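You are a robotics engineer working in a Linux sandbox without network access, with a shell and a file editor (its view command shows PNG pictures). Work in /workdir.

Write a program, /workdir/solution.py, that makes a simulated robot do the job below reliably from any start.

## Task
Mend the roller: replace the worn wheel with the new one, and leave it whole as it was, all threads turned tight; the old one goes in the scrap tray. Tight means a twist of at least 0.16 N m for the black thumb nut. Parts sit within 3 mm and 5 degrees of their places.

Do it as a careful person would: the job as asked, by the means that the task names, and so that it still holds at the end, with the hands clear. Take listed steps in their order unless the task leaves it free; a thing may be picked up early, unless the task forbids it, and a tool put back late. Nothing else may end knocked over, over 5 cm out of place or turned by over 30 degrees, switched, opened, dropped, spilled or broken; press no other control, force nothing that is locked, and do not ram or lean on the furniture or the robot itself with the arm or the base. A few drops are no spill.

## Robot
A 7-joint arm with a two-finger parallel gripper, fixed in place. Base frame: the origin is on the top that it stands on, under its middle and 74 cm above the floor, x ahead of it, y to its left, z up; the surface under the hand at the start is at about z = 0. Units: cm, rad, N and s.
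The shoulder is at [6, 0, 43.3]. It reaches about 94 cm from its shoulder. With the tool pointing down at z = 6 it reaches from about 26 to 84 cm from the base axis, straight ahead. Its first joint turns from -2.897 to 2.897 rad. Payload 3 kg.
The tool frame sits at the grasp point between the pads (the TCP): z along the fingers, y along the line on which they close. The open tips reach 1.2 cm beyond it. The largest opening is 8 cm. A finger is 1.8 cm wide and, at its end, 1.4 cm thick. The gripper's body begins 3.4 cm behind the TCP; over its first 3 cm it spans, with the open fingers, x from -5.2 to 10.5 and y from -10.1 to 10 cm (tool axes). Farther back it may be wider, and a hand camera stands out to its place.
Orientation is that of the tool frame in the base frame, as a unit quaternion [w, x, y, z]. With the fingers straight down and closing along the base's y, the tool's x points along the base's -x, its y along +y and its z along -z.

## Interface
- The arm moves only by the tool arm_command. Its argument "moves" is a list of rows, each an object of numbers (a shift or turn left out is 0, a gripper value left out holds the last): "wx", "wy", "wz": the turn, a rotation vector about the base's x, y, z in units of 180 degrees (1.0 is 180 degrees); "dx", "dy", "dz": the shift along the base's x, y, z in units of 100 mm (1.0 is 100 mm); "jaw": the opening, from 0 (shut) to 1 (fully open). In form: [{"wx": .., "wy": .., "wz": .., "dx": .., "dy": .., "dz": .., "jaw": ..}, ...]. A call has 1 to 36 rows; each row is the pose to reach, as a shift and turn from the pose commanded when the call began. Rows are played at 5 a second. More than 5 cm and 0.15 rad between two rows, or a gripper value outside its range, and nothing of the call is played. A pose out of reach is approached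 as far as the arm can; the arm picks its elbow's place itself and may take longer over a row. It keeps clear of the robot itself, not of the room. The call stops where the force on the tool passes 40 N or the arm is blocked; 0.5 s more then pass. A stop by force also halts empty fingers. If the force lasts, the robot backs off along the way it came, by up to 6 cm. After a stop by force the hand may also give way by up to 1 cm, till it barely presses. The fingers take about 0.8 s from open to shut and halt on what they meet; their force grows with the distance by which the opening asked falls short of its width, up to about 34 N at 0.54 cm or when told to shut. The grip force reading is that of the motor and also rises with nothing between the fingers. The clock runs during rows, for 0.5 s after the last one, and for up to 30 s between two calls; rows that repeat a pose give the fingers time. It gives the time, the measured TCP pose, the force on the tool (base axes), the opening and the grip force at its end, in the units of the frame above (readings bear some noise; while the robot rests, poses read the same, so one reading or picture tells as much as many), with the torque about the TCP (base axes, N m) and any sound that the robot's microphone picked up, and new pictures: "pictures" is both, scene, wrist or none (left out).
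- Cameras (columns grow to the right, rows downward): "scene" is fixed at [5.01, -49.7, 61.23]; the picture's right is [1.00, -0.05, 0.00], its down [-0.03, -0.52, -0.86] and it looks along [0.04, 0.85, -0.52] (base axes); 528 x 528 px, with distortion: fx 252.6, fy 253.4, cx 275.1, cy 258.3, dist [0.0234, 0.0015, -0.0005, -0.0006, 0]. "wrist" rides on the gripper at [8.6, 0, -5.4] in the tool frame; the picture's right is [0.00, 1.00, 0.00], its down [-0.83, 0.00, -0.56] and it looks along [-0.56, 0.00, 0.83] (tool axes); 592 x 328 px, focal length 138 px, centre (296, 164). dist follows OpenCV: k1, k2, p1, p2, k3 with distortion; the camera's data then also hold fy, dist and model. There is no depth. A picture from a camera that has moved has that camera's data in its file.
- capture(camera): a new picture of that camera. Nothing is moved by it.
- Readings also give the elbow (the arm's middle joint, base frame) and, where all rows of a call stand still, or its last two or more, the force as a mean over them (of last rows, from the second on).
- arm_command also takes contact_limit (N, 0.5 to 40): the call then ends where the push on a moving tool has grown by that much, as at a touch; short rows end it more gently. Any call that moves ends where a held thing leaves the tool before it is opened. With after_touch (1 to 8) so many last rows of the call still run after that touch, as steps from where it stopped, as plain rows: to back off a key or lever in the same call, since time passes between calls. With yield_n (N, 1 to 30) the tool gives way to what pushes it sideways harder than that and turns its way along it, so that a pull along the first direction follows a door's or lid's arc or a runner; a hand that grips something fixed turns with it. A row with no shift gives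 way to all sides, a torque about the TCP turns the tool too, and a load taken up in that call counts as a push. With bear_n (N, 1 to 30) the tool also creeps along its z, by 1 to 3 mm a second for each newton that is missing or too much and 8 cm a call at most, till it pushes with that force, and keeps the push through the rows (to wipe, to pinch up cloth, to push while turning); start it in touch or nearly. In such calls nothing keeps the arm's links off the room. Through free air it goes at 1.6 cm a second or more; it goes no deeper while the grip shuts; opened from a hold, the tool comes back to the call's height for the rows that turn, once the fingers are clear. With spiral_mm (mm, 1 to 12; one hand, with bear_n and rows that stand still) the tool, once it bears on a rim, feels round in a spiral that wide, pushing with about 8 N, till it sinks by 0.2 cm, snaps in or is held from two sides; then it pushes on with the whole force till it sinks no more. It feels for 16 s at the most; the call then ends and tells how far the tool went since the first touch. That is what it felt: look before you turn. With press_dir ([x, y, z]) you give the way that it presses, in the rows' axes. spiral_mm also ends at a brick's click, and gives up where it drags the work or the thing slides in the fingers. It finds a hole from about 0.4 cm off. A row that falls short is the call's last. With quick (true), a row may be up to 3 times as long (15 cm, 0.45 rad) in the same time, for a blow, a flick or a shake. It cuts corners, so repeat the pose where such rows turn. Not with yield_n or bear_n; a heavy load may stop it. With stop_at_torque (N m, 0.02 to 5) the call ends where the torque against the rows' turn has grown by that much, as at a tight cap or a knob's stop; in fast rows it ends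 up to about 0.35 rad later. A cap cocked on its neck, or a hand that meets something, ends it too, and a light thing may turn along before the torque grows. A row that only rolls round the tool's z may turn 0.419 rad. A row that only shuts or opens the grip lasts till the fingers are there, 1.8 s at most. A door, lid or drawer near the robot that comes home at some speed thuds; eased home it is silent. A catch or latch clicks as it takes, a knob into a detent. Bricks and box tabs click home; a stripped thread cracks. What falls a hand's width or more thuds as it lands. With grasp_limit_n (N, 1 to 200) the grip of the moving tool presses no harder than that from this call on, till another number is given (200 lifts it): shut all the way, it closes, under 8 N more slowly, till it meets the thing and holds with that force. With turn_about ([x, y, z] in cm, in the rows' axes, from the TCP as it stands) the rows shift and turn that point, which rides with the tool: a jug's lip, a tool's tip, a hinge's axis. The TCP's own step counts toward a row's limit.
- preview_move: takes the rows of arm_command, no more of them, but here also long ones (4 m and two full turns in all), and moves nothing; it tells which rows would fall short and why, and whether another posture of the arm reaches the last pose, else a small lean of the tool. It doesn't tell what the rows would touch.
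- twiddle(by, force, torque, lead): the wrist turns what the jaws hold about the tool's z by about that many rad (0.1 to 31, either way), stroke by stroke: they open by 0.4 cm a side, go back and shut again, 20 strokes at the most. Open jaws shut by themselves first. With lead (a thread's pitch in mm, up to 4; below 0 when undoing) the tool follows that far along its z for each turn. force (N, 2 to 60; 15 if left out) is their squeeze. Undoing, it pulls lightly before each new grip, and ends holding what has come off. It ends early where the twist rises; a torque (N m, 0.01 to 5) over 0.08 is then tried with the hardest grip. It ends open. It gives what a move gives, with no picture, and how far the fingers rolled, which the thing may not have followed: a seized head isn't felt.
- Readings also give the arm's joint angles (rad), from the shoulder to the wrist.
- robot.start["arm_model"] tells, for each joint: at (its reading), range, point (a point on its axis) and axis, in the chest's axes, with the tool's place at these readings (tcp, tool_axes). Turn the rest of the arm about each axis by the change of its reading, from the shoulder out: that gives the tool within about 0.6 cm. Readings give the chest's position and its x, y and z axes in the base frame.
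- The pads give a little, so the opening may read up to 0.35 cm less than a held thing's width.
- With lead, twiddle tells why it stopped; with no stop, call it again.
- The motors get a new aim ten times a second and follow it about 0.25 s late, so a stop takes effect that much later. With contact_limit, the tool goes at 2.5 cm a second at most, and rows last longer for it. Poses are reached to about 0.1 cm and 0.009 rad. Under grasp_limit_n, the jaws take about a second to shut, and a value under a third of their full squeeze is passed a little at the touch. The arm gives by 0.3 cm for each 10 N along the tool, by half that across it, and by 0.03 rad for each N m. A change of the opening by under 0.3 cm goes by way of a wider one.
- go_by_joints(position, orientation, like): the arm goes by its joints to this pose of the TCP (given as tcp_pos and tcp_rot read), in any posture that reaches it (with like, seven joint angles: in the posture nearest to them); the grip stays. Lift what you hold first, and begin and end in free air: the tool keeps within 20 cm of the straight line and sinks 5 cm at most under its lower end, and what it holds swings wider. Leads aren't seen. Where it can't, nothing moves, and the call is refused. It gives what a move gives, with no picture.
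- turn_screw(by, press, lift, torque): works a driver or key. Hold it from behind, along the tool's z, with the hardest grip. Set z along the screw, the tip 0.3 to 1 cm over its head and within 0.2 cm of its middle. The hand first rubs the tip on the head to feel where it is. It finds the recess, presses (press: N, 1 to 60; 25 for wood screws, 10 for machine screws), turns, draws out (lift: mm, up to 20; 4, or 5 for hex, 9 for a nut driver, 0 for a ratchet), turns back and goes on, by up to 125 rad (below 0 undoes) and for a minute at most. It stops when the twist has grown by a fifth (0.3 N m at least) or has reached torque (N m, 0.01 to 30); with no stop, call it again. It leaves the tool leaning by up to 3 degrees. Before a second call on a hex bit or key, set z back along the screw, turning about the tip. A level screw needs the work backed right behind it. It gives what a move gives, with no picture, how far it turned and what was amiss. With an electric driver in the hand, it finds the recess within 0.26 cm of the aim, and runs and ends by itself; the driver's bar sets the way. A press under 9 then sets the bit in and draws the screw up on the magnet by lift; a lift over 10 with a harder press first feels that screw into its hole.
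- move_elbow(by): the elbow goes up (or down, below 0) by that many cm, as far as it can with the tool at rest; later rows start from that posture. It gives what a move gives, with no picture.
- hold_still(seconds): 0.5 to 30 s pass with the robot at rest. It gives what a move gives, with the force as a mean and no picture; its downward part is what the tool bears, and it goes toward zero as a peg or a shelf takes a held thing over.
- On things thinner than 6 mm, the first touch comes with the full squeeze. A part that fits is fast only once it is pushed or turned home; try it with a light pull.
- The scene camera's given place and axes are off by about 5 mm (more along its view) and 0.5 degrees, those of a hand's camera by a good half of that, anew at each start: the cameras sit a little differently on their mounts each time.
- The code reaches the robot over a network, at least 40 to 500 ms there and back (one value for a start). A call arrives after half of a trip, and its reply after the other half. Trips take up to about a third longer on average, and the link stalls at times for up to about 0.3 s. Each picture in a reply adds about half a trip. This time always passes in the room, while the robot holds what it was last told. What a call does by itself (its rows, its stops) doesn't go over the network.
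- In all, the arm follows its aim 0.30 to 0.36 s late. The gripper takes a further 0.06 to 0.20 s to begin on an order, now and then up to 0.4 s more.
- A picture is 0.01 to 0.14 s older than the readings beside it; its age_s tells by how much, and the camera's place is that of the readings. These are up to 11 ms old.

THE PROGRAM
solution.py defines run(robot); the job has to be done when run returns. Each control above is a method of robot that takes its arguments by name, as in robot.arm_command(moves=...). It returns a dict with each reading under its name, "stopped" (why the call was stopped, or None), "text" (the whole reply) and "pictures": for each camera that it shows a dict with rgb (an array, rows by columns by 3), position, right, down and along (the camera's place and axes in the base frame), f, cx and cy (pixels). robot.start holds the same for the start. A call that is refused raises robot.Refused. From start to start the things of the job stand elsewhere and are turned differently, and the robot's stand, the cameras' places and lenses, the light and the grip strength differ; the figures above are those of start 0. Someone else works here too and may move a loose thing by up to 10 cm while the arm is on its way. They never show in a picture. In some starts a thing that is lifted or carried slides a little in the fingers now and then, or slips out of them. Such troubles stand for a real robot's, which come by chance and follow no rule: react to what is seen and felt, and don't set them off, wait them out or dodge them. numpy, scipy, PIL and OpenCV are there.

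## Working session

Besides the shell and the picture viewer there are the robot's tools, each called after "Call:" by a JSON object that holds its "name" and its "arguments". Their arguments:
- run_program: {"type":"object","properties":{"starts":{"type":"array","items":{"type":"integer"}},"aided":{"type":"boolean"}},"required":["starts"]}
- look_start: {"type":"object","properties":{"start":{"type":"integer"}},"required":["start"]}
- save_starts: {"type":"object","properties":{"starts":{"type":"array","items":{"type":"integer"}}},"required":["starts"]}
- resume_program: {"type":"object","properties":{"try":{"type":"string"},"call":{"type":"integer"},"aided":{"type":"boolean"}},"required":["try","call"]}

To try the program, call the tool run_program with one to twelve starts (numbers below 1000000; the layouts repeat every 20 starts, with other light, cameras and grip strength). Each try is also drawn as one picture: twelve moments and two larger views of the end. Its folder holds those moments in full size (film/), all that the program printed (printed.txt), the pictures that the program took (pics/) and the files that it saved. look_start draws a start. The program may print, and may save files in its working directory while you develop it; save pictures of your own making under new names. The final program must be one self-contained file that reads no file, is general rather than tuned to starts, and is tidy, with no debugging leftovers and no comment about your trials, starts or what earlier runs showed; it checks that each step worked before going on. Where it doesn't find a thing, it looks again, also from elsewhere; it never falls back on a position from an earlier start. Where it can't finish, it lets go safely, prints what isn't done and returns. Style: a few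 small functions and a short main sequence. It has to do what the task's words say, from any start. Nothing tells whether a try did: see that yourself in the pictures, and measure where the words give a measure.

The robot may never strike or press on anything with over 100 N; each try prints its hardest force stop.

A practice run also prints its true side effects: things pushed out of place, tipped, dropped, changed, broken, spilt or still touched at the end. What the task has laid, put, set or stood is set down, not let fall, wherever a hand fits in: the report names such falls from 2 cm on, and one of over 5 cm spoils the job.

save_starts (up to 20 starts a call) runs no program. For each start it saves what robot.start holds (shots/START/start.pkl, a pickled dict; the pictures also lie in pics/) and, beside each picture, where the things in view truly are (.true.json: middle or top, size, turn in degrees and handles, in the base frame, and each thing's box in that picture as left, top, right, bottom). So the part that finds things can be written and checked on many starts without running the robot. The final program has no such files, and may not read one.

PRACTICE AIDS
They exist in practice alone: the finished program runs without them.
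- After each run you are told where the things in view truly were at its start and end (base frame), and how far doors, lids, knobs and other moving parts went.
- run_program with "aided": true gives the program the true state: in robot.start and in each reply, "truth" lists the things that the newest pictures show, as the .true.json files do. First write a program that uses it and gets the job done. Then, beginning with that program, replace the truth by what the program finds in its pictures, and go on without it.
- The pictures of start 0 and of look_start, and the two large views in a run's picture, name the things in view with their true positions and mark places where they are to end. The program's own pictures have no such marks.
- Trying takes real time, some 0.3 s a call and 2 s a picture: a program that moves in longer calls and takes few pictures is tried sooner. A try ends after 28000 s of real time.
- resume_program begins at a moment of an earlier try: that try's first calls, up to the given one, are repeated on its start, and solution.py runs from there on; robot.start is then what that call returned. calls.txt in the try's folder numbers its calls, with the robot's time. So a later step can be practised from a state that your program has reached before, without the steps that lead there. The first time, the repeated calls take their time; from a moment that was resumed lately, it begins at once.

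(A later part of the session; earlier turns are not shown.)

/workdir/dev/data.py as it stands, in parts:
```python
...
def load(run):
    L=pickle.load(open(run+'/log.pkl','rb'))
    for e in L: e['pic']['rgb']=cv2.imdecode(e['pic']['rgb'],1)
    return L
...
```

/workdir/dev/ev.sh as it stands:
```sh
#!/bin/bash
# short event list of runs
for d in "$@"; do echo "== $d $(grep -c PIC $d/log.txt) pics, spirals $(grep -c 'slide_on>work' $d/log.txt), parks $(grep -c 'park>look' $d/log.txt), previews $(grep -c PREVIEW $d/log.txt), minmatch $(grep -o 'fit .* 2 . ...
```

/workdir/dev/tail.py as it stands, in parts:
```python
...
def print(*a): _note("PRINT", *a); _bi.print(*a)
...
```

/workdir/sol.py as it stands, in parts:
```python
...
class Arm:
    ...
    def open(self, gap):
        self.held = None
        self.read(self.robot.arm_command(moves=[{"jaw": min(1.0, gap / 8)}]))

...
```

Call:
{"name": "run_program", "arguments": {"starts": [1,2,3,5,6,7,8,9,11,12,15,19]}}

```text
start 1: the program ran to its end; ended at 736 s after 181 calls; force stops 1, the hardest at 40 N; side effects: none; picture: runs/013_start1/film.png
truly, at the start (base frame, cm): new wheel middle [71.0, 30.7, 2.1], turned 164.0 degrees; brass collar middle [60.7, 21.3, 10.2], turned -135.0 degrees; black thumb nut middle [60.7, 21.3, 11.6], turned -135.0 degrees; worn wheel middle [60.7, 21.3, 8.3], turned -135.0 degrees; scrap tray top [53.6, 7.2, 0.4], turned -135.0 degrees; white breather vent middle [38.6, -8.9, 1.5], turned -135.0 degrees; junction box leaflet middle [39.4, -36.5, 13.3], turned -135.0 degrees; bypass diode middle [34.9, -5.2, 1.5], turned 45.0 degrees; bypass diode middle [38.1, -1.9, 1.5], turned -135.0 degrees; diode board middle [36.6, -6.9, 0.6], turned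 -135.0 degrees; bypass diode middle [31.6, -8.4, 1.5], turned -135.0 degrees; scrap tray middle [53.6, 7.2, 1.5], turned -135.0 degrees; junction box housing middle [21.1, -18.2, 2.1], turned -135.0 degrees; brass terminal block middle [29.6, 3.7, 0.5], turned -137.0 degrees; brass terminal block middle [26.0, 0.1, 0.5], turned -135.0 degrees; brass terminal block middle [33.1, 7.2, 0.5], turned -132.0 degrees
truly, at the end (base frame, cm): new wheel middle [60.6, 21.3, 8.3], turned 174.0 degrees; brass collar middle [60.7, 21.4, 10.2], turned -134.0 degrees; black thumb nut middle [60.7, 21.3, 11.6], turned 36.0 degrees; worn wheel middle [53.6, 7.1, 1.7], turned -161.0 degrees; scrap tray top [53.6, 7.2, 0.4], turned -135.0 degrees; scrap tray middle [53.6, 7.2, 1.5], turned -135.0 degrees; roller leaflet middle [77.8, 3.7, 13.3], turned -134.0 degrees; bypass diode middle [38.1, -1.9, 1.5], turned -135.0 degrees; brass terminal block middle [33.1, 7.2, 0.5], turned -132.0 degrees; white breather vent middle [38.6, -8.9, 1.5], turned -135.0 degrees; bypass diode middle [34.9, -5.2, 1.5], turned 45.0 degrees; diode board middle [36.6, -6.9, 0.6], turned -135.0 degrees; brass terminal block middle [29.6, 3.7, 0.5], turned -137.0 degrees; bypass diode middle [31.6, -8.4, 1.5], turned -135.0 degrees; brass terminal block middle [26.0, 0.1, 0.5], turned -135.0 degrees
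Setback: the brass collar is not in its seat.
Done: the new wheel is on, the nut is tight and the worn wheel is in the scrap tray.

start 2: the program ran to its end; ended at 671 s after 157 calls; force stops 0; side effects: none; picture: runs/013_start2/film.png
truly, at the start (base frame, cm): new wheel middle [70.7, 36.3, 2.1], turned 7.0 degrees; brass collar middle [64.2, 24.9, 10.2], turned -135.0 degrees; black thumb nut middle [64.2, 24.9, 11.6], turned -135.0 degrees; worn wheel middle [64.2, 24.9, 8.3], turned -135.0 degrees; scrap tray top [57.1, 10.7, 0.4], turned -135.0 degrees
truly, at the end (base frame, cm): new wheel middle [64.2, 24.9, 8.3], turned -74.0 degrees; brass collar middle [64.2, 24.9, 10.2], turned -134.0 degrees; black thumb nut middle [64.2, 24.9, 11.6], turned 24.0 degrees; worn wheel middle [57.6, 11.0, 1.7], turned 154.0 degrees; scrap tray top [57.2, 10.8, 0.4], turned -135.0 degrees; scrap tray middle [57.2, 10.8, 1.5], turned -135.0 degrees; roller leaflet middle [78.7, 6.3, 13.3], turned -135.0 degrees; bypass diode middle [41.6, 1.6, 1.5], turned -135.0 degrees; white breather vent middle [42.1, -5.4, 1.5], turned -135.0 degrees; brass terminal block middle [36.6, 10.7, 0.5], turned -132.0 degrees; bypass diode middle [38.4, -1.6, 1.5], turned 45.0 degrees; diode board middle [40.2, -3.4, 0.6], turned -135.0 degrees; brass terminal block middle [33.1, 7.2, 0.5], turned -137.0 degrees; brass terminal block middle [29.6, 3.7, 0.5], turned -135.0 degrees; roller parts board middle [75.2, 34.8, 1.0], turned -152.0 degrees
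Done: the new wheel is on, the nut is tight and the worn wheel is in the scrap tray.

start 3: the program ran to its end; ended at 701 s after 159 calls; force stops 0; side effects: none; picture: runs/013_start3/film.png
truly, at the start (base frame, cm): new wheel middle [67.6, 44.2, 2.1], turned -46.0 degrees; brass collar middle [53.6, 28.4, 10.2], turned -135.0 degrees; black thumb nut middle [53.6, 28.4, 11.6], turned -135.0 degrees; worn wheel middle [53.6, 28.4, 8.3], turned -135.0 degrees; scrap tray top [46.5, 14.3, 0.4], turned -135.0 degrees; scrap tray middle [46.5, 14.3, 1.5], turned -135.0 degrees; bypass diode middle [31.0, 5.2, 1.5], turned -135.0 degrees; roller leaflet middle [74.5, 13.7, 13.3], turned -134.0 degrees; brass terminal block middle [26.0, 14.3, 0.5], turned -132.0 degrees; bypass diode middle [27.8, 1.9, 1.5], turned 45.0 degrees; white breather vent middle [31.5, -1.8, 1.5], turned -135.0 degrees; diode board middle [29.6, 0.1, 0.6], turned -135.0 degrees; roller parts board middle [65.2, 41.1, 1.0], turned -106.0 degrees
truly, at the end (base frame, cm): new wheel middle [53.6, 28.4, 8.3], turned -52.0 degrees; brass collar middle [53.6, 28.4, 10.2], turned -133.0 degrees; black thumb nut middle [53.6, 28.4, 11.6], turned 28.0 degrees; worn wheel middle [47.1, 14.8, 1.7], turned -146.0 degrees; scrap tray top [46.6, 14.3, 0.4], turned -135.0 degrees; scrap tray middle [46.6, 14.3, 1.5], turned -135.0 degrees; bypass diode middle [31.0, 5.2, 1.5], turned -135.0 degrees; roller leaflet middle [74.5, 13.7, 13.3], turned -134.0 degrees; white breather vent middle [31.5, -1.8, 1.5], turned -135.0 degrees; brass terminal block middle [26.0, 14.3, 0.5], turned -132.0 degrees; diode board middle [29.6, 0.1, 0.6], turned -135.0 degrees
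Done: the new wheel is on, the nut is tight and the worn wheel is in the scrap tray.

start 5: the program ran to its end; ended at 772 s after 220 calls; force stops 0; side effects: none; picture: runs/013_start5/film.png
truly, at the start (base frame, cm): new wheel middle [77.0, 39.3, 1.8], turned 167.0 degrees; black thumb nut middle [64.2, 24.9, 11.6], turned -135.0 degrees; worn wheel middle [64.2, 24.9, 8.3], turned -135.0 degrees; scrap tray top [57.1, 10.7, 0.4], turned -135.0 degrees; roller parts board middle [68.7, 36.0, 1.0], turned -104.0 degrees; brass terminal block middle [36.6, 10.7, 0.5], turned -132.0 degrees; scrap tray middle [57.1, 10.7, 1.5], turned -135.0 degrees; brass terminal block middle [33.1, 7.2, 0.5], turned -137.0 degrees
truly, at the end (base frame, cm): new wheel middle [64.2, 24.9, 8.3], turned 152.0 degrees; black thumb nut middle [64.2, 24.9, 11.6], turned 31.0 degrees; worn wheel middle [57.4, 10.8, 1.7], turned -161.0 degrees; scrap tray top [57.2, 10.7, 0.4], turned -135.0 degrees; scrap tray middle [57.2, 10.7, 1.5], turned -135.0 degrees; roller leaflet middle [80.0, 6.7, 13.3], turned -131.0 degrees; bypass diode middle [41.6, 1.6, 1.5], turned -135.0 degrees; white breather vent middle [42.1, -5.4, 1.5], turned -135.0 degrees; brass terminal block middle [36.6, 10.7, 0.5], turned -132.0 degrees; diode board middle [40.2, -3.4, 0.6], turned -135.0 degrees; brass terminal block middle [33.1, 7.2, 0.5], turned -137.0 degrees; roller parts board middle [68.7, 36.0, 1.0], turned -104.0 degrees
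Done: the new wheel is on, the nut is tight and the worn wheel is in the scrap tray.

start 6: the program ran to its end; ended at 693 s after 171 calls; force stops 0; side effects: none; picture: runs/013_start6/film.png
truly, at the start (base frame, cm): new wheel middle [57.0, 28.5, 2.1], turned -115.0 degrees; brass collar middle [50.1, 10.7, 10.2], turned -135.0 degrees; black thumb nut middle [50.1, 10.7, 11.6], turned -135.0 degrees; worn wheel middle [50.1, 10.7, 8.3], turned -135.0 degrees; scrap tray top [43.0, -3.4, 0.4], turned -135.0 degrees; roller leaflet middle [66.0, -7.3, 13.3], turned -132.0 degrees; scrap tray middle [43.0, -3.4, 1.5], turned -135.0 degrees; white breather vent middle [28.0, -19.5, 1.5], turned -135.0 degrees; bypass diode middle [27.5, -12.5, 1.5], turned -135.0 degrees; bypass diode middle [24.3, -15.8, 1.5], turned 45.0 degrees; diode board middle [26.0, -17.5, 0.6], turned -135.0 degrees; junction box leaflet middle [28.8, -47.1, 13.3], turned -135.0 degrees
truly, at the end (base frame, cm): new wheel middle [50.1, 10.8, 8.3], turned -115.0 degrees; brass collar middle [50.1, 10.8, 10.2], turned -86.0 degrees; black thumb nut middle [50.1, 10.7, 11.6], turned 47.0 degrees; worn wheel middle [43.4, -3.3, 1.7], turned -151.0 degrees; scrap tray top [43.0, -3.4, 0.4], turned -135.0 degrees; scrap tray middle [43.0, -3.4, 1.5], turned -135.0 degrees; roller leaflet middle [66.0, -7.3, 13.3], turned -132.0 degrees; bypass diode middle [27.5, -12.5, 1.5], turned -135.0 degrees; white breather vent middle [28.0, -19.5, 1.5], turned -135.0 degrees; brass terminal block middle [22.5, -3.4, 0.5], turned -132.0 degrees; bypass diode middle [24.3, -15.8, 1.5], turned 45.0 degrees; diode board middle [26.0, -17.5, 0.6], turned -135.0 degrees
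Setback: the brass collar is no longer where it lay.
Done: the new wheel is on, the nut is tight and the worn wheel is in the scrap tray.

start 7: the program ran to its end; ended at 744 s after 179 calls; force stops 0; side effects: none; picture: runs/013_start7/film.png
truly, at the start (base frame, cm): new wheel middle [74.0, 20.9, 1.9], turned -36.0 degrees; brass collar middle [67.7, 21.3, 10.2], turned -135.0 degrees; black thumb nut middle [67.7, 21.3, 11.6], turned -135.0 degrees; worn wheel middle [67.7, 21.3, 8.3], turned -135.0 degrees; scrap tray top [60.7, 7.2, 0.4], turned -135.0 degrees; brass terminal block middle [40.2, 7.2, 0.5], turned -132.0 degrees
truly, at the end (base frame, cm): new wheel middle [67.7, 21.4, 8.3], turned 22.0 degrees; brass collar middle [67.8, 21.3, 10.2], turned 147.0 degrees; black thumb nut middle [67.7, 21.3, 11.6], turned -8.0 degrees; worn wheel middle [61.0, 7.1, 1.7], turned -172.0 degrees; scrap tray top [60.7, 7.2, 0.4], turned -135.0 degrees; scrap tray middle [60.7, 7.2, 1.5], turned -135.0 degrees; roller leaflet middle [81.3, 1.2, 13.3], turned -135.0 degrees; bypass diode middle [45.2, -1.9, 1.5], turned -135.0 degrees; white breather vent middle [45.7, -8.9, 1.5], turned -135.0 degrees; brass terminal block middle [40.2, 7.2, 0.5], turned -132.0 degrees; diode board middle [43.7, -6.9, 0.6], turned -135.0 degrees; brass terminal block middle [36.6, 3.7, 0.5], turned -137.0 degrees; roller parts board middle [76.9, 31.9, 1.0], turned -135.0 degrees
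Setback: the brass collar left the fingers.
Done: the new wheel is on, the nut is tight and the worn wheel is in the scrap tray.

start 8: the program ran to its end; ended at 728 s after 205 calls; force stops 0; side effects: none; picture: runs/013_start8/film.png
truly, at the start (base frame, cm): new wheel middle [74.3, 37.2, 1.3], turned -36.0 degrees; brass collar middle [57.1, 17.8, 10.2], turned -135.0 degrees; black thumb nut middle [57.1, 17.8, 11.6], turned -135.0 degrees; worn wheel middle [57.1, 17.8, 8.3], turned -135.0 degrees; scrap tray top [50.1, 3.7, 0.4], turned -135.0 degrees; scrap tray middle [50.1, 3.7, 1.5], turned -135.0 degrees; bypass diode middle [34.6, -5.5, 1.5], turned -135.0 degrees; brass terminal block middle [29.6, 3.7, 0.5], turned -132.0 degrees; bypass diode middle [31.3, -8.7, 1.5], turned 45.0 degrees; white breather vent middle [35.1, -12.5, 1.5], turned -135.0 degrees; roller leaflet middle [78.9, 3.8, 13.3], turned -134.0 degrees; diode board middle [33.1, -10.5, 0.6], turned -135.0 degrees; roller parts board middle [66.3, 28.4, 1.0], turned -135.0 degrees
truly, at the end (base frame, cm): new wheel middle [57.1, 17.8, 8.3], turned -54.0 degrees; brass collar middle [57.2, 17.8, 10.2], turned -141.0 degrees; black thumb nut middle [57.1, 17.8, 11.6], turned 16.0 degrees; worn wheel middle [50.5, 3.6, 1.7], turned -133.0 degrees; scrap tray top [50.1, 3.7, 0.4], turned -135.0 degrees; scrap tray middle [50.1, 3.7, 1.5], turned -135.0 degrees; bypass diode middle [34.6, -5.5, 1.5], turned -135.0 degrees; roller leaflet middle [78.9, 3.8, 13.3], turned -134.0 degrees; white breather vent middle [35.1, -12.5, 1.5], turned -135.0 degrees; brass terminal block middle [29.6, 3.7, 0.5], turned -132.0 degrees; bypass diode middle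 [31.3, -8.7, 1.5], turned 45.0 degrees; diode board middle [33.1, -10.5, 0.6], turned -135.0 degrees; roller parts board middle [66.3, 28.4, 1.0], turned -135.0 degrees
Done: the new wheel is on, the nut is tight and the worn wheel is in the scrap tray.

start 9: the program ran to its end; ended at 721 s after 159 calls; force stops 0; side effects: none; picture: runs/013_start9/film.png
truly, at the start (base frame, cm): new wheel middle [67.0, 44.4, 2.1], turned -69.0 degrees; black thumb nut middle [67.7, 28.4, 11.6], turned -135.0 degrees; worn wheel middle [67.7, 28.4, 8.3], turned -135.0 degrees; scrap tray top [60.7, 14.3, 0.4], turned -135.0 degrees; brass terminal block middle [40.2, 14.3, 0.5], turned -132.0 degrees; brass terminal block middle [36.6, 10.7, 0.5], turned -137.0 degrees
truly, at the end (base frame, cm): new wheel middle [67.8, 28.4, 8.3], turned -50.0 degrees; black thumb nut middle [67.7, 28.4, 11.6], turned 33.0 degrees; worn wheel middle [61.0, 14.3, 1.7], turned -160.0 degrees; scrap tray top [60.7, 14.3, 0.4], turned -135.0 degrees; scrap tray middle [60.7, 14.3, 1.5], turned -135.0 degrees; roller leaflet middle [86.1, 13.5, 13.3], turned -136.0 degrees; bypass diode middle [45.2, 5.2, 1.5], turned -135.0 degrees; white breather vent middle [45.7, -1.8, 1.5], turned -135.0 degrees; brass terminal block middle [40.2, 14.3, 0.5], turned -132.0 degrees; bypass diode middle [41.9, 1.9, 1.5], turned 45.0 degrees; diode board middle [43.7, 0.1, 0.6], turned -135.0 degrees; brass terminal block middle [36.6, 10.7, 0.5], turned -137.0 degrees; brass terminal block middle [33.1, 7.2, 0.5], turned -135.0 degrees
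Done: the new wheel is on, the nut is tight and the worn wheel is in the scrap tray.

start 11: the program ran to its end; ended at 772 s after 193 calls; force stops 0; side effects: none; picture: runs/013_start11/film.png
truly, at the start (base frame, cm): new wheel middle [63.0, -23.7, 2.1], turned 17.0 degrees; brass collar middle [53.0, -22.8, 10.2], turned 180.0 degrees; black thumb nut middle [53.0, -22.8, 11.6], turned 180.0 degrees; worn wheel middle [53.0, -22.8, 8.3], turned -180.0 degrees; scrap tray top [38.0, -27.8, 0.4], turned 180.0 degrees; junction box leaflet middle [-3.0, -48.7, 13.3], turned 180.0 degrees; white breather vent middle [16.0, -28.6, 1.5], turned -180.0 degrees; diode board middle [16.0, -25.8, 0.6], turned -180.0 degrees; roller leaflet middle [49.1, -47.1, 13.3], turned 180.0 degrees; bypass diode middle [20.6, -23.3, 1.5], turned -180.0 degrees; bypass diode middle [16.0, -23.3, 1.5], turned 0.0 degrees; bypass diode middle [11.4, -23.3, 1.5], turned -180.0 degrees; scrap tray middle [38.0, -27.8, 1.5], turned 180.0 degrees
truly, at the end (base frame, cm): new wheel middle [53.0, -22.8, 8.3], turned 143.0 degrees; brass collar middle [53.0, -22.8, 10.2], turned -174.0 degrees; black thumb nut middle [53.0, -22.8, 11.6], turned -14.0 degrees; worn wheel middle [38.1, -27.9, 1.7], turned -28.0 degrees; scrap tray top [38.0, -27.8, 0.4], turned -180.0 degrees; scrap tray middle [38.0, -27.8, 1.5], turned -180.0 degrees; roller leaflet middle [49.1, -47.1, 13.3], turned 180.0 degrees; bypass diode middle [20.6, -23.3, 1.5], turned -180.0 degrees; white breather vent middle [16.0, -28.6, 1.5], turned -180.0 degrees; brass terminal block middle [23.5, -13.3, 0.5], turned -177.0 degrees; bypass diode middle [16.0, -23.3, 1.5], turned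 0.0 degrees; diode board middle [16.0, -25.8, 0.6], turned -180.0 degrees; brass terminal block middle [18.5, -13.3, 0.5], turned 178.0 degrees; bypass diode middle [11.4, -23.3, 1.5], turned -180.0 degrees; brass terminal block middle [13.5, -13.3, 0.5], turned 180.0 degrees; roller parts board middle [67.0, -23.4, 1.0], turned 164.0 degrees
Done: the new wheel is on, the nut is tight and the worn wheel is in the scrap tray.

start 12: the program ran to its end; ended at 595 s after 238 calls; force stops 0; side effects: none; picture: runs/013_start12/film.png
truly, at the start (base frame, cm): new wheel middle [20.8, 68.3, 2.1], turned -3.0 degrees; black thumb nut middle [32.8, 53.0, 11.6], turned -90.0 degrees; worn wheel middle [32.8, 53.0, 8.3], turned -90.0 degrees; scrap tray top [37.8, 38.0, 0.4], turned -90.0 degrees; scrap tray middle [37.8, 38.0, 1.5], turned -90.0 degrees; roller parts board middle [19.5, 66.5, 1.0], turned -59.0 degrees; brass terminal block middle [23.3, 23.5, 0.5], turned -87.0 degrees; brass terminal block middle [23.3, 18.5, 0.5], turned -92.0 degrees; bypass diode middle [33.3, 20.6, 1.5], turned -90.0 degrees; roller leaflet middle [56.2, 45.1, 13.3], turned -89.0 degrees; bypass diode middle [33.3, 16.0, 1.5], turned 90.0 degrees; brass terminal block middle [23.3, 13.5, 0.5], turned -90.0 degrees
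truly, at the end (base frame, cm): new wheel middle [20.8, 68.3, 2.1], turned -3.0 degrees; brass collar middle [33.6, 42.3, 0.6], turned -168.0 degrees; black thumb nut middle [16.3, 43.5, 0.7], turned 105.0 degrees; worn wheel middle [32.8, 53.0, 8.3], turned -90.0 degrees; scrap tray top [37.7, 36.2, 0.4], turned -83.0 degrees; scrap tray middle [37.7, 36.2, 1.5], turned -83.0 degrees; roller leaflet middle [56.2, 45.1, 13.3], turned -89.0 degrees; bypass diode middle [33.3, 20.6, 1.5], turned -90.0 degrees; brass terminal block middle [23.3, 23.5, 0.5], turned -87.0 degrees; roller parts board middle [19.5, 66.5, 1.0], turned -59.0 degrees; brass terminal block middle [23.3, 18.5, 0.5], turned -92.0 degrees; bypass diode middle [33.3, 16.0, 1.5], turned 90.0 degrees; white breather vent middle [38.6, 16.0, 1.5], turned -90.0 degrees; diode board middle [35.8, 16.0, 0.6], turned -90.0 degrees; brass terminal block middle [23.3, 13.5, 0.5], turned -90.0 degrees; bypass diode middle [33.3, 11.4, 1.5], turned -90.0 degrees
Setback: the brass collar left the fingers.
Setback: the brass collar is no longer where it lay.
Setback: the hand fell short of its aim.
Setback: the hand fell short of its aim.
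Setback: the hand fell short of its aim.
Setback: the hand fell short of its aim.
Setback: the hand fell short of its aim.
Setback: the hand fell short of its aim.
Stopped, as the hand fell short of its aim. Not done: take off the collar; put the worn wheel in the scrap tray; fit the new wheel; fit the collar; screw the thumb nut on tight.
Setback: the hand fell short of its aim.
Setback: the hand fell short of its aim.
Setback: the hand fell short of its aim.
Setback: the hand fell short of its aim.
Setback: the hand fell short of its aim.
Setback: the hand fell short of its aim.
Setback: the hand fell short of its aim.
Setback: the hand fell short of its aim.
The hand is not clear, as the hand fell short of its aim.

start 15: the program ran to its end; ended at 746 s after 158 calls; force stops 0; side effects: none; picture: runs/013_start15/film.png
truly, at the start (base frame, cm): new wheel middle [69.1, -22.7, 1.8], turned 38.0 degrees; brass collar middle [63.0, -27.8, 10.2], turned 180.0 degrees; black thumb nut middle [63.0, -27.8, 11.6], turned 180.0 degrees; worn wheel middle [63.0, -27.8, 8.3], turned -180.0 degrees; scrap tray top [48.0, -32.8, 0.4], turned 180.0 degrees; bypass diode middle [30.6, -28.3, 1.5], turned -180.0 degrees; scrap tray middle [48.0, -32.8, 1.5], turned 180.0 degrees; brass terminal block middle [33.5, -18.3, 0.5], turned -177.0 degrees; bypass diode middle [26.0, -28.3, 1.5], turned 0.0 degrees; brass terminal block middle [28.5, -18.3, 0.5], turned 178.0 degrees; white breather vent middle [26.0, -33.6, 1.5], turned -180.0 degrees; diode board middle [26.0, -30.8, 0.6], turned -180.0 degrees; bypass diode middle [21.4, -28.3, 1.5], turned -180.0 degrees; brass terminal block middle [23.5, -18.3, 0.5], turned 180.0 degrees
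truly, at the end (base frame, cm): new wheel middle [63.0, -27.8, 8.3], turned 105.0 degrees; brass collar middle [63.0, -27.8, 10.2], turned 180.0 degrees; black thumb nut middle [63.0, -27.8, 11.6], turned -41.0 degrees; worn wheel middle [48.4, -32.7, 1.7], turned 95.0 degrees; scrap tray top [48.0, -32.8, 0.4], turned 180.0 degrees; scrap tray middle [48.0, -32.8, 1.5], turned 180.0 degrees; roller leaflet middle [60.5, -51.5, 13.3], turned 179.0 degrees; bypass diode middle [30.6, -28.3, 1.5], turned -180.0 degrees; white breather vent middle [26.0, -33.6, 1.5], turned -180.0 degrees; bypass diode middle [26.0, -28.3, 1.5], turned 0.0 degrees; brass terminal block middle [33.5, -18.3, 0.5], turned -177.0 degrees; diode board middle [26.0, -30.8, 0.6], turned -180.0 degrees; roller parts board middle [77.0, -26.8, 1.0], turned -180.0 degrees
Done: the new wheel is on, the nut is tight and the worn wheel is in the scrap tray.

start 19: the program ran to its end; ended at 787 s after 222 calls; force stops 1, the hardest at 40 N; side effects: none; picture: runs/013_start19/film.png
truly, at the start (base frame, cm): new wheel middle [58.6, 30.8, 2.1], turned 53.0 degrees; brass collar middle [53.6, 28.4, 10.2], turned -135.0 degrees; black thumb nut middle [53.6, 28.4, 11.6], turned -135.0 degrees; worn wheel middle [53.6, 28.4, 8.3], turned -135.0 degrees; scrap tray top [46.5, 14.3, 0.4], turned -135.0 degrees; junction box leaflet middle [32.3, -29.5, 13.3], turned -135.0 degrees; roller leaflet middle [66.3, 6.7, 13.3], turned -135.0 degrees; white breather vent middle [31.5, -1.8, 1.5], turned -135.0 degrees; diode board middle [29.6, 0.1, 0.6], turned -135.0 degrees; bypass diode middle [31.0, 5.2, 1.5], turned -135.0 degrees; scrap tray middle [46.5, 14.3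, 1.5], turned -135.0 degrees
truly, at the end (base frame, cm): new wheel middle [53.6, 28.4, 8.3], turned 24.0 degrees; brass collar middle [53.6, 28.4, 10.2], turned -117.0 degrees; black thumb nut middle [53.6, 28.4, 11.6], turned 27.0 degrees; worn wheel middle [46.8, 14.4, 1.7], turned 169.0 degrees; scrap tray top [46.5, 14.3, 0.4], turned -135.0 degrees; scrap tray middle [46.5, 14.3, 1.5], turned -135.0 degrees; roller leaflet middle [66.3, 6.6, 13.3], turned -136.0 degrees; bypass diode middle [31.0, 5.2, 1.5], turned -135.0 degrees; white breather vent middle [31.5, -1.8, 1.5], turned -135.0 degrees; brass terminal block middle [26.0, 14.3, 0.5], turned -132.0 degrees; diode board middle [29.6, 0.1, 0.6], turned -135.0 degrees; roller parts board middle [62.8, 39.0, 1.0], turned -135.0 degrees
Setback: the new wheel left the fingers.
Done: the new wheel is on, the nut is tight and the worn wheel is in the scrap tray.
```

```bash
cd /workdir; dev/ev.sh runs/013_* | grep -v "fell short"; echo; echo START12; grep -n "left the fingers" -B4 -A60 runs/013_start12/log.txt | cut -d- -f2- | cut -c1-175 | grep -v "^    fit.*match 0.[0-4]" | head -75
```

```text
== runs/013_start1 31 pics, spirals 3, parks 2, previews 9, minmatch 0.85, rolled 38.101
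PRINT Setback: the brass collar is not in its seat.
== runs/013_start11 31 pics, spirals 2, parks 3, previews 20, minmatch 0.82, rolled 37.436
== runs/013_start12 49 pics, spirals 0, parks 1, previews 40, minmatch 0.00, rolled 
PRINT Setback: the brass collar left the fingers.
PRINT Setback: the brass collar is no longer where it lay.
== runs/013_start15 27 pics, spirals 2, parks 2, previews 7, minmatch 0.78, rolled 37.961
== runs/013_start19 37 pics, spirals 3, parks 3, previews 13, minmatch 0.48, rolled 37.385
PRINT Setback: the new wheel left the fingers.
== runs/013_start2 27 pics, spirals 1, parks 2, previews 7, minmatch 0.71, rolled 37.228
== runs/013_start3 27 pics, spirals 2, parks 2, previews 7, minmatch 0.86, rolled 38.013
== runs/013_start5 31 pics, spirals 2, parks 3, previews 50, minmatch 0.84, rolled 37.176
== runs/013_start6 30 pics, spirals 1, parks 2, previews 9, minmatch 0.00, rolled 37.419
PRINT Setback: the brass collar is no longer where it lay.
== runs/013_start7 30 pics, spirals 3, parks 2, previews 9, minmatch 0.59, rolled 37.228
PRINT Setback: the brass collar left the fingers.
== runs/013_start8 32 pics, spirals 2, parks 3, previews 29, minmatch 0.86, rolled 37.402
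== runs/013_start9 27 pics, spirals 2, parks 2, previews 7, minmatch 0.86, rolled 37.577

START12
47 persist><lambda>>fetch>take_off 10 287.2 [32.75, 53.02, 14.61] gap 2.09 F [1.2, -0.2, 0.2]  
48 persist><lambda>>park>travel>rise 3 289.4 [32.84, 52.85, 17.05] gap 0.0 F [0.0, 0.1, 1.4]  stopped in row 3: the held thing left the tool; the commande
49 persist><lambda>>open 1 290.9 [32.84, 52.85, 17.05] gap 3.79 F [-0.1, 0.1, 0.4]  
50 persist><lambda> hold_still 293.6 [32.84, 52.85, 17.05] gap 3.79 F [0.1, -0.9, -0.6]  
55:PRINT Setback: the brass collar left the fingers.
51 persist><lambda>>fetch>find>vantages>travel 3 295.0 [32.85, 52.88, 16.92] gap 3.79 F [0.2, 0.3, -1.3]  
52 persist><lambda>>fetch>find>vantages>look PIC
    fit brass collar 1 [33.64 42.42  0.79] tilt 10 match 0.58
    fit brass collar 1 [33.53 42.5   1.25] tilt 65 match 0.56
    fit brass collar 1 [33.6  42.41  1.23] tilt 47 match 0.57
    fit brass collar 1 [33.57 42.44  1.27] tilt 60 match 0.57
    fit brass collar 1 [33.61 42.43  1.24] tilt 70 match 0.56
53 persist><lambda>>fetch>find>plan>reaches PREVIEW every row is in reach
54 persist><lambda>>fetch>find>travel 6 298.2 [32.87, 52.85, 16.95] gap 3.79 F [-0.5, 0.1, 0.4]  
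55 persist><lambda>>fetch>find>travel 6 300.2 [33.71, 42.54, 16.98] gap 3.79 F [0.0, 0.0, 0.3]  
56 persist><lambda>>fetch>find>look PIC
    fit brass collar 1 [41.16 34.51  1.27] tilt 8 match 0.95
57 persist><lambda>>fetch>find>plan>reaches PREVIEW every row is in reach
58 persist><lambda>>fetch>find>travel 16 305.1 [33.63, 42.38, 16.95] gap 3.79 F [0.2, 0.6, 0.2]  
59 persist><lambda>>fetch>find>travel 5 306.9 [36.04, 35.12, 17.11] gap 3.79 F [0.0, -0.9, -0.1]  
60 persist><lambda>>fetch>find>look PIC
    fit brass collar 1 [40.82 39.78  1.33] tilt 8 match 0.92
61 persist><lambda>>fetch>find>plan>reaches PREVIEW every row is in reach
62 persist><lambda>>fetch>find>travel 4 309.5 [38.37, 39.93, 17.02] gap 3.79 F [-0.2, 0.1, 0.4]  
63 persist><lambda>>fetch>find>look PIC
    fit brass collar 1 [37.86 33.67  1.08] tilt 31 match 0.93
64 persist><lambda>>fetch>find>plan>reaches PREVIEW every row is in reach
65 persist><lambda>>fetch>find>travel 7 312.8 [32.85, 53.0, 17.02] gap 3.79 F [0.4, 0.4, -0.3]  
66 persist><lambda>>fetch>find>travel 7 315.0 [32.81, 52.93, 16.98] gap 3.79 F [-0.3, 0.0, 0.2]  
67 persist><lambda>>fetch>find>travel 9 317.6 [37.75, 33.38, 16.85] gap 3.79 F [0.3, -0.8, -0.5]  
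68 persist><lambda>>fetch>find>look PIC
69 persist><lambda>>fetch>find>vantages>travel 10 320.9 [33.05, 52.96, 24.2] gap 3.79 F [0.6, 0.9, 0.7]  
70 persist><lambda>>fetch>find>vantages>travel 7 323.2 [32.9, 52.95, 24.08] gap 3.79 F [0.4, 0.6, 0.4]  
71 persist><lambda>>fetch>find>vantages>travel 3 324.6 [32.89, 52.95, 24.09] gap 3.79 F [0.1, 0.2, 0.7]  
72 persist><lambda>>fetch>find>vantages>look PIC
    fit brass collar 1 [33.49 42.35  0.92] tilt 16 match 0.62
    fit brass collar 1 [33.39 42.41  1.33] tilt 46 match 0.62
    fit brass collar 1 [33.43 42.35  1.29] tilt 39 match 0.62
    fit brass collar 1 [33.43 42.38  1.46] tilt 64 match 0.62
    fit brass collar 1 [33.47 42.35  1.39] tilt 76 match 0.64
73 persist><lambda>>fetch>find>plan>reaches PREVIEW every row is in reach
74 persist><lambda>>fetch>find>travel 6 327.5 [32.88, 53.06, 24.0] gap 3.79 F [-1.2, -0.3, 0.1]  
75 persist><lambda>>fetch>find>travel 6 329.5 [33.48, 42.22, 24.09] gap 3.79 F [0.6, 0.8, -0.2]  
76 persist><lambda>>fetch>find>travel 5 331.4 [33.4, 42.26, 17.08] gap 3.79 F [0.0, -0.2, 0.2]  
77 persist><lambda>>fetch>find>look PIC
    fit brass collar 1 [41.61 34.02  1.01] tilt 25 match 0.93
78 persist><lambda>>fetch>find>plan>reaches PREVIEW every row is in reach
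79 persist><lambda>>fetch>find>travel 15 336.2 [33.54, 42.28, 17.0] gap 3.79 F [1.1, 0.0, -0.1]  
80 persist><lambda>>fetch>find>travel 6 338.2 [36.78, 33.16, 16.9] gap 3.79 F [0.6, -0.3, -1.0]  
81 persist><lambda>>fetch>find>look PIC
    fit brass collar 1 [40.96 39.67  0.95] tilt 7 match 0.88
82 persist><lambda>>fetch>find>plan>reaches PREVIEW every row is in reach
83 persist><lambda>>fetch>find>travel 4 340.9 [36.05, 38.54, 16.87] gap 3.79 F [-0.8, 0.4, -0.4]  
84 persist><lambda>>fetch>find>look PIC
    fit brass collar 1 [34.2  33.98  0.99] tilt 11 match 0.94
85 persist><lambda>>fetch>find>plan>reaches PREVIEW every row is in reach
86 persist><lambda>>fetch>find>travel 7 344.1 [32.94, 52.9, 17.05] gap 3.79 F [0.9, -0.3, -0.7]  
87 persist><lambda>>fetch>find>travel 7 346.3 [32.76, 53.05, 17.14] gap 3.79 F [0.1, -0.3, -0.1]  
```

```bash
cd /workdir && for s in 1 19; do echo START $s; python3 - $s <<'E'
import pickle,sys
L=pickle.load(open(f'runs/013_start{sys.argv[1]}/log.pkl','rb'))
for i,(n,kw,d,w) in enumerate(L):
    t=d.get('text','')
    if 'stopped' in t and 'changed by as much' not in t and 'sank and' not in t and 'rose to' not in t and 'come off' not in t: print(i,w,t[-330:].replace('\n',' | '))
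E
done; grep "not in its seat" -B12 -A6 runs/013_start1/log.txt | cut -c1-170;  grep "left the fingers" -B8 -A50 runs/013_start19/log.txt | cut -c1-170
```

```text
START 1
115 persist><lambda>>fetch>pick_up>grip>close_on a turn about the tool's z of: [2.793, -4.538] | chest position: [-0.0, 0.01, 43.29] | chest axes: [[1.0, 0.0, 0.0], [0.0, 1.0, 0.0], [0.0, 0.0, 1.0]] | stops so far: 1, the hardest at 40 N | stopped in row 1: the force on the tool passed its limit at 40 N (the readings are from after the stop); the commanded pose is now the measured one
START 19
110 persist><lambda>>fetch>park>travel>rise [0.049, 0.958, 0.635, 1.435, -0.52, 1.239, -2.826] | elbow: [35.02, 6.21, 56.05] | joints allow a turn about the tool's z of: [5.411, -0.873] | chest position: [-0.01, -0.02, 43.31] | chest axes: [[1.0, 0.0, 0.0], [0.0, 1.0, 0.0], [0.0, 0.0, 1.0]] | stopped in row 6: the held thing left the tool; the commanded pose is now the measured one
186 persist><lambda>>mount>slide_on>work since the first touch: [-0.35, -0.2, -0.13] | chest position: [-0.01, -0.02, 43.31] | chest axes: [[1.0, 0.0, 0.0], [0.0, 1.0, 0.0], [0.0, 0.0, 1.0]] | stops so far: 1, the hardest at 40 N | stopped in row 3: the force on the tool passed its limit at 40 N (the readings are from after the stop); the commanded pose is now the measured one
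114 persist><lambda>>fetch>pick_up 13 430.0 [42.08, 32.93, 1.24] gap 3.82 F [-0.8, -2.6, 3.7]  
115 persist><lambda>>fetch>pick_up>grip>close_on 1 431.2 [41.96, 32.98, 1.25] gap 2.29 F [0.6, 0.0, -0.1]  stopped in row 1: the force on the tool passed its limit at 
116 persist><lambda>>fetch>pick_up>rise 6 433.1 [41.92, 32.96, 4.27] gap 2.5 F [0.9, -0.2, 1.0]  
117 persist><lambda>>mount>slide_on>travel>rise 7 435.3 [42.06, 33.03, 16.81] gap 2.5 F [0.0, -0.6, 0.2]  
118 persist><lambda>>mount>slide_on>travel 5 437.0 [41.94, 33.02, 16.77] gap 2.5 F [0.0, -0.4, -0.3]  
119 persist><lambda>>mount>slide_on>travel 10 439.7 [60.08, 21.19, 16.63] gap 2.5 F [-0.5, -0.5, -0.4]  
120 persist><lambda>>mount>slide_on 5 441.4 [59.98, 21.34, 14.1] gap 2.5 F [1.0, 0.6, -0.1]  
121 persist><lambda>>mount>slide_on 23 446.0 [60.04, 21.26, 10.83] gap 2.5 F [-0.8, -0.4, 0.3]  stopped in row 20: the force on the tool changed by as much 
122 persist><lambda>>mount>slide_on>open 1 447.1 [60.04, 21.25, 10.83] gap 3.83 F [-0.3, -1.0, -0.3]  
123 persist><lambda>>mount 6 449.1 [60.29, 21.37, 14.51] gap 3.83 F [-0.3, -0.1, 0.5]  
124 persist><lambda>>mount>look PIC
    fit brass collar 1 [60.67 21.35  9.68] tilt 0 match 0.00
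PRINT Setback: the brass collar is not in its seat.
125 persist><lambda>>clear_hand>rise 4 450.8 [60.3, 21.39, 16.95] gap 3.83 F [-0.3, 0.1, 0.3]  
126 persist><lambda>>fetch>find>vantages>travel 3 452.1 [60.3, 21.39, 16.94] gap 3.83 F [-0.6, 0.3, -0.2]  
127 persist><lambda>>fetch>find>vantages>look PIC
    fit brass collar 1 [42.31 33.08  0.63] tilt 2 match 0.85
128 persist><lambda>>fetch>find>plan>reaches PREVIEW every row is in reach
129 persist><lambda>>fetch>find>travel 5 454.3 [60.31, 21.37, 16.93] gap 3.83 F [0.4, -0.1, 0.4]  
    fit new wheel 2 [58.71 30.83  2.2 ] tilt 3 match 0.84
106 persist><lambda>>fetch>pick_up 3 384.1 [59.72, 31.39, 6.35] gap 6.74 F [0.1, -0.1, 0.2]  
107 persist><lambda>>fetch>pick_up 13 387.5 [58.94, 31.03, 3.26] gap 6.74 F [-0.4, -0.6, -0.1]  
108 persist><lambda>>fetch>pick_up>grip>close_on 1 389.2 [58.96, 31.02, 3.27] gap 5.11 F [1.2, 0.1, 0.3]  
109 persist><lambda>>fetch>pick_up>rise 6 391.1 [59.94, 31.4, 6.2] gap 5.11 F [0.5, 0.4, -0.6]  
110 persist><lambda>>fetch>park>travel>rise 6 393.4 [62.74, 33.05, 17.19] gap 1.5 F [0.6, 0.9, -0.1]  stopped in row 6: the held thing left the tool; the commande
111 persist><lambda>>open 1 394.9 [62.74, 33.04, 17.18] gap 6.79 F [-0.4, 0.1, -0.2]  
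112 persist><lambda> hold_still 397.5 [62.74, 33.04, 17.18] gap 6.79 F [0.6, -0.5, -1.0]  
PRINT Setback: the new wheel left the fingers.
113 persist><lambda>>fetch>find>vantages>travel 6 399.4 [53.65, 28.38, 17.32] gap 6.79 F [0.0, -0.1, -0.4]  
114 persist><lambda>>fetch>find>vantages>travel 23 404.7 [53.55, 28.42, 17.21] gap 6.79 F [-0.4, 0.0, 0.3]  
115 persist><lambda>>fetch>find>vantages>travel 6 406.6 [53.5, 28.4, 17.2] gap 6.79 F [0.7, 0.9, 0.7]  
116 persist><lambda>>fetch>find>vantages>travel 6 408.6 [62.61, 33.15, 16.97] gap 6.79 F [-0.1, 0.5, 0.6]  
117 persist><lambda>>fetch>find>vantages>look PIC
    fit new wheel 1 [64.86 21.02  3.14] tilt 43 match 0.92
118 persist><lambda>>fetch>find>plan>reaches PREVIEW every row is in reach
119 persist><lambda>>fetch>find>travel 6 411.1 [53.6, 28.55, 17.01] gap 6.79 F [-0.1, -0.8, 0.7]  
120 persist><lambda>>fetch>find>travel 22 416.2 [53.66, 28.49, 16.99] gap 6.79 F [-0.2, 0.3, 0.0]  
121 persist><lambda>>fetch>find>travel 4 417.7 [57.82, 27.42, 17.06] gap 6.79 F [-0.7, -0.5, -1.3]  
122 persist><lambda>>fetch>find>look PIC
    fit new wheel 2 [64.95 20.94  2.97] tilt 44 match 0.90
123 persist><lambda>>fetch>pick_up>plan>reaches PREVIEW would fall short: row 11 (row 11: joint 7 at its end (1 is at the shoulder); short by 0.1 cm and 0.541 rad; anothe
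124 persist><lambda>>fetch>pick_up>plan>reaches PREVIEW every row is in reach
125 persist><lambda>>fetch>pick_up>travel 3 419.7 [57.81, 27.43, 17.07] gap 6.79 F [-0.6, 0.1, -0.1]  
126 persist><lambda>>fetch>pick_up>open 1 420.6 [57.81, 27.43, 17.07] gap 6.79 F [-0.3, -0.3, -1.1]  
127 persist><lambda>>fetch>pick_up 6 426.2 [62.62, 23.23, 7.83] gap 6.79 F [0.0, 0.2, 0.7]  
128 persist><lambda>>fetch>pick_up>look PIC
    fit new wheel 2 [65.06 20.8   2.59] tilt 46 match 0.89
129 persist><lambda>>fetch>pick_up 3 428.2 [63.23, 22.57, 6.45] gap 6.79 F [0.3, 0.3, -0.8]  
130 persist><lambda>>fetch>pick_up 15 432.0 [64.56, 21.19, 3.47] gap 6.79 F [0.2, -0.3, 0.0]  
131 persist><lambda>>fetch>pick_up>grip>close_on 1 433.7 [64.57, 21.19, 3.47] gap 5.29 F [-0.6, -0.2, 0.4]  
132 persist><lambda>>fetch>pick_up>rise 6 435.6 [62.97, 22.66, 6.48] gap 5.29 F [0.7, 0.5, -1.0]  
133 persist><lambda>>fetch>park>travel>rise 7 437.8 [57.66, 27.39, 17.11] gap 5.29 F [0.7, -1.1, -1.0]  
134 persist><lambda>>fetch>park>travel 10 440.5 [43.97, 44.8, 16.98] gap 5.29 F [0.5, 0.3, -1.1]  
135 persist><lambda>>fetch>park>travel 21 445.4 [43.99, 44.91, 17.08] gap 5.29 F [-0.3, 0.1, -1.2]  
136 persist><lambda>>fetch>park>travel 3 446.7 [43.99, 44.9, 17.07] gap 5.29 F [0.1, 0.2, -1.1]  
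137 persist><lambda>>fetch>park>look PIC
138 persist><lambda>>fetch>park 5 448.6 [37.43, 44.71, 17.0] gap 5.29 F [0.3, -0.5, -1.0]  
139 persist><lambda>>fetch>park>set_down 7 455.0 [37.46, 44.83, 3.69] gap 5.29 F [0.0, 0.7, -0.7]  
140 persist><lambda>>fetch>park>set_down 17 456.9 [37.46, 44.74, 2.96] gap 5.29 F [-0.3, -0.3, 0.1]  stopped in row 6: the force on the tool changed by as much a
141 persist><lambda>>fetch>park>set_down>open 1 458.2 [37.46, 44.74, 2.96] gap 6.39 F [-0.2, -0.5, 0.0]  
142 persist><lambda>>fetch>park>set_down>rise 7 460.3 [37.09, 44.25, 6.94] gap 6.39 F [-0.8, -0.4, -0.2]  
143 persist><lambda>>fetch>find>vantages>travel>rise 6 462.2 [36.07, 43.31, 16.85] gap 6.39 F [-0.3, 0.4, 1.0]  
144 persist><lambda>>fetch>find>vantages>travel 4 463.8 [37.57, 44.85, 17.03] gap 6.39 F [-0.1, -0.3, -0.7]  
145 persist><lambda>>fetch>find>vantages>look PIC
    fit new wheel 1 [37.66 44.4   1.62] tilt 2 match 0.94
146 persist><lambda>>fetch>find>plan>reaches PREVIEW every row is in reach
147 persist><lambda>>fetch>find>travel 3 465.6 [37.69, 44.47, 17.03] gap 6.39 F [0.6, 0.1, -0.3]  
148 persist><lambda>>fetch>find>look PIC
    fit new wheel 2 [37.65 44.4   1.63] tilt 2 match 0.93
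149 persist><lambda>>fetch>pick_up>plan>reaches PREVIEW every row is in reach
150 persist><lambda>>fetch>pick_up>travel 3 467.3 [37.69, 44.48, 17.03] gap 6.39 F [0.4, -0.1, -0.1]  
151 persist><lambda>>fetch>pick_up>open 1 468.4 [37.73, 44.36, 17.02] gap 6.8 F [0.5, 0.3, -0.4]  
152 persist><lambda>>fetch>pick_up 6 473.6 [37.7, 44.42, 6.73] gap 6.8 F [0.8, -0.1, -0.4]  
153 persist><lambda>>fetch>pick_up>look PIC
    fit new wheel 2 [37.71 44.43  1.34] tilt 0 match 0.91
154 persist><lambda>>fetch>pick_up 3 475.6 [37.76, 44.45, 5.44] gap 6.8 F [-0.7, 0.3, 1.2]  
155 persist><lambda>>fetch>pick_up 13 478.9 [37.68, 44.43, 2.35] gap 6.8 F [-0.1, -0.4, -0.1]  
156 persist><lambda>>fetch>pick_up>grip>close_on 1 480.6 [37.69, 44.42, 2.35] gap 5.03 F [-0.5, 0.0, -0.4]  
```

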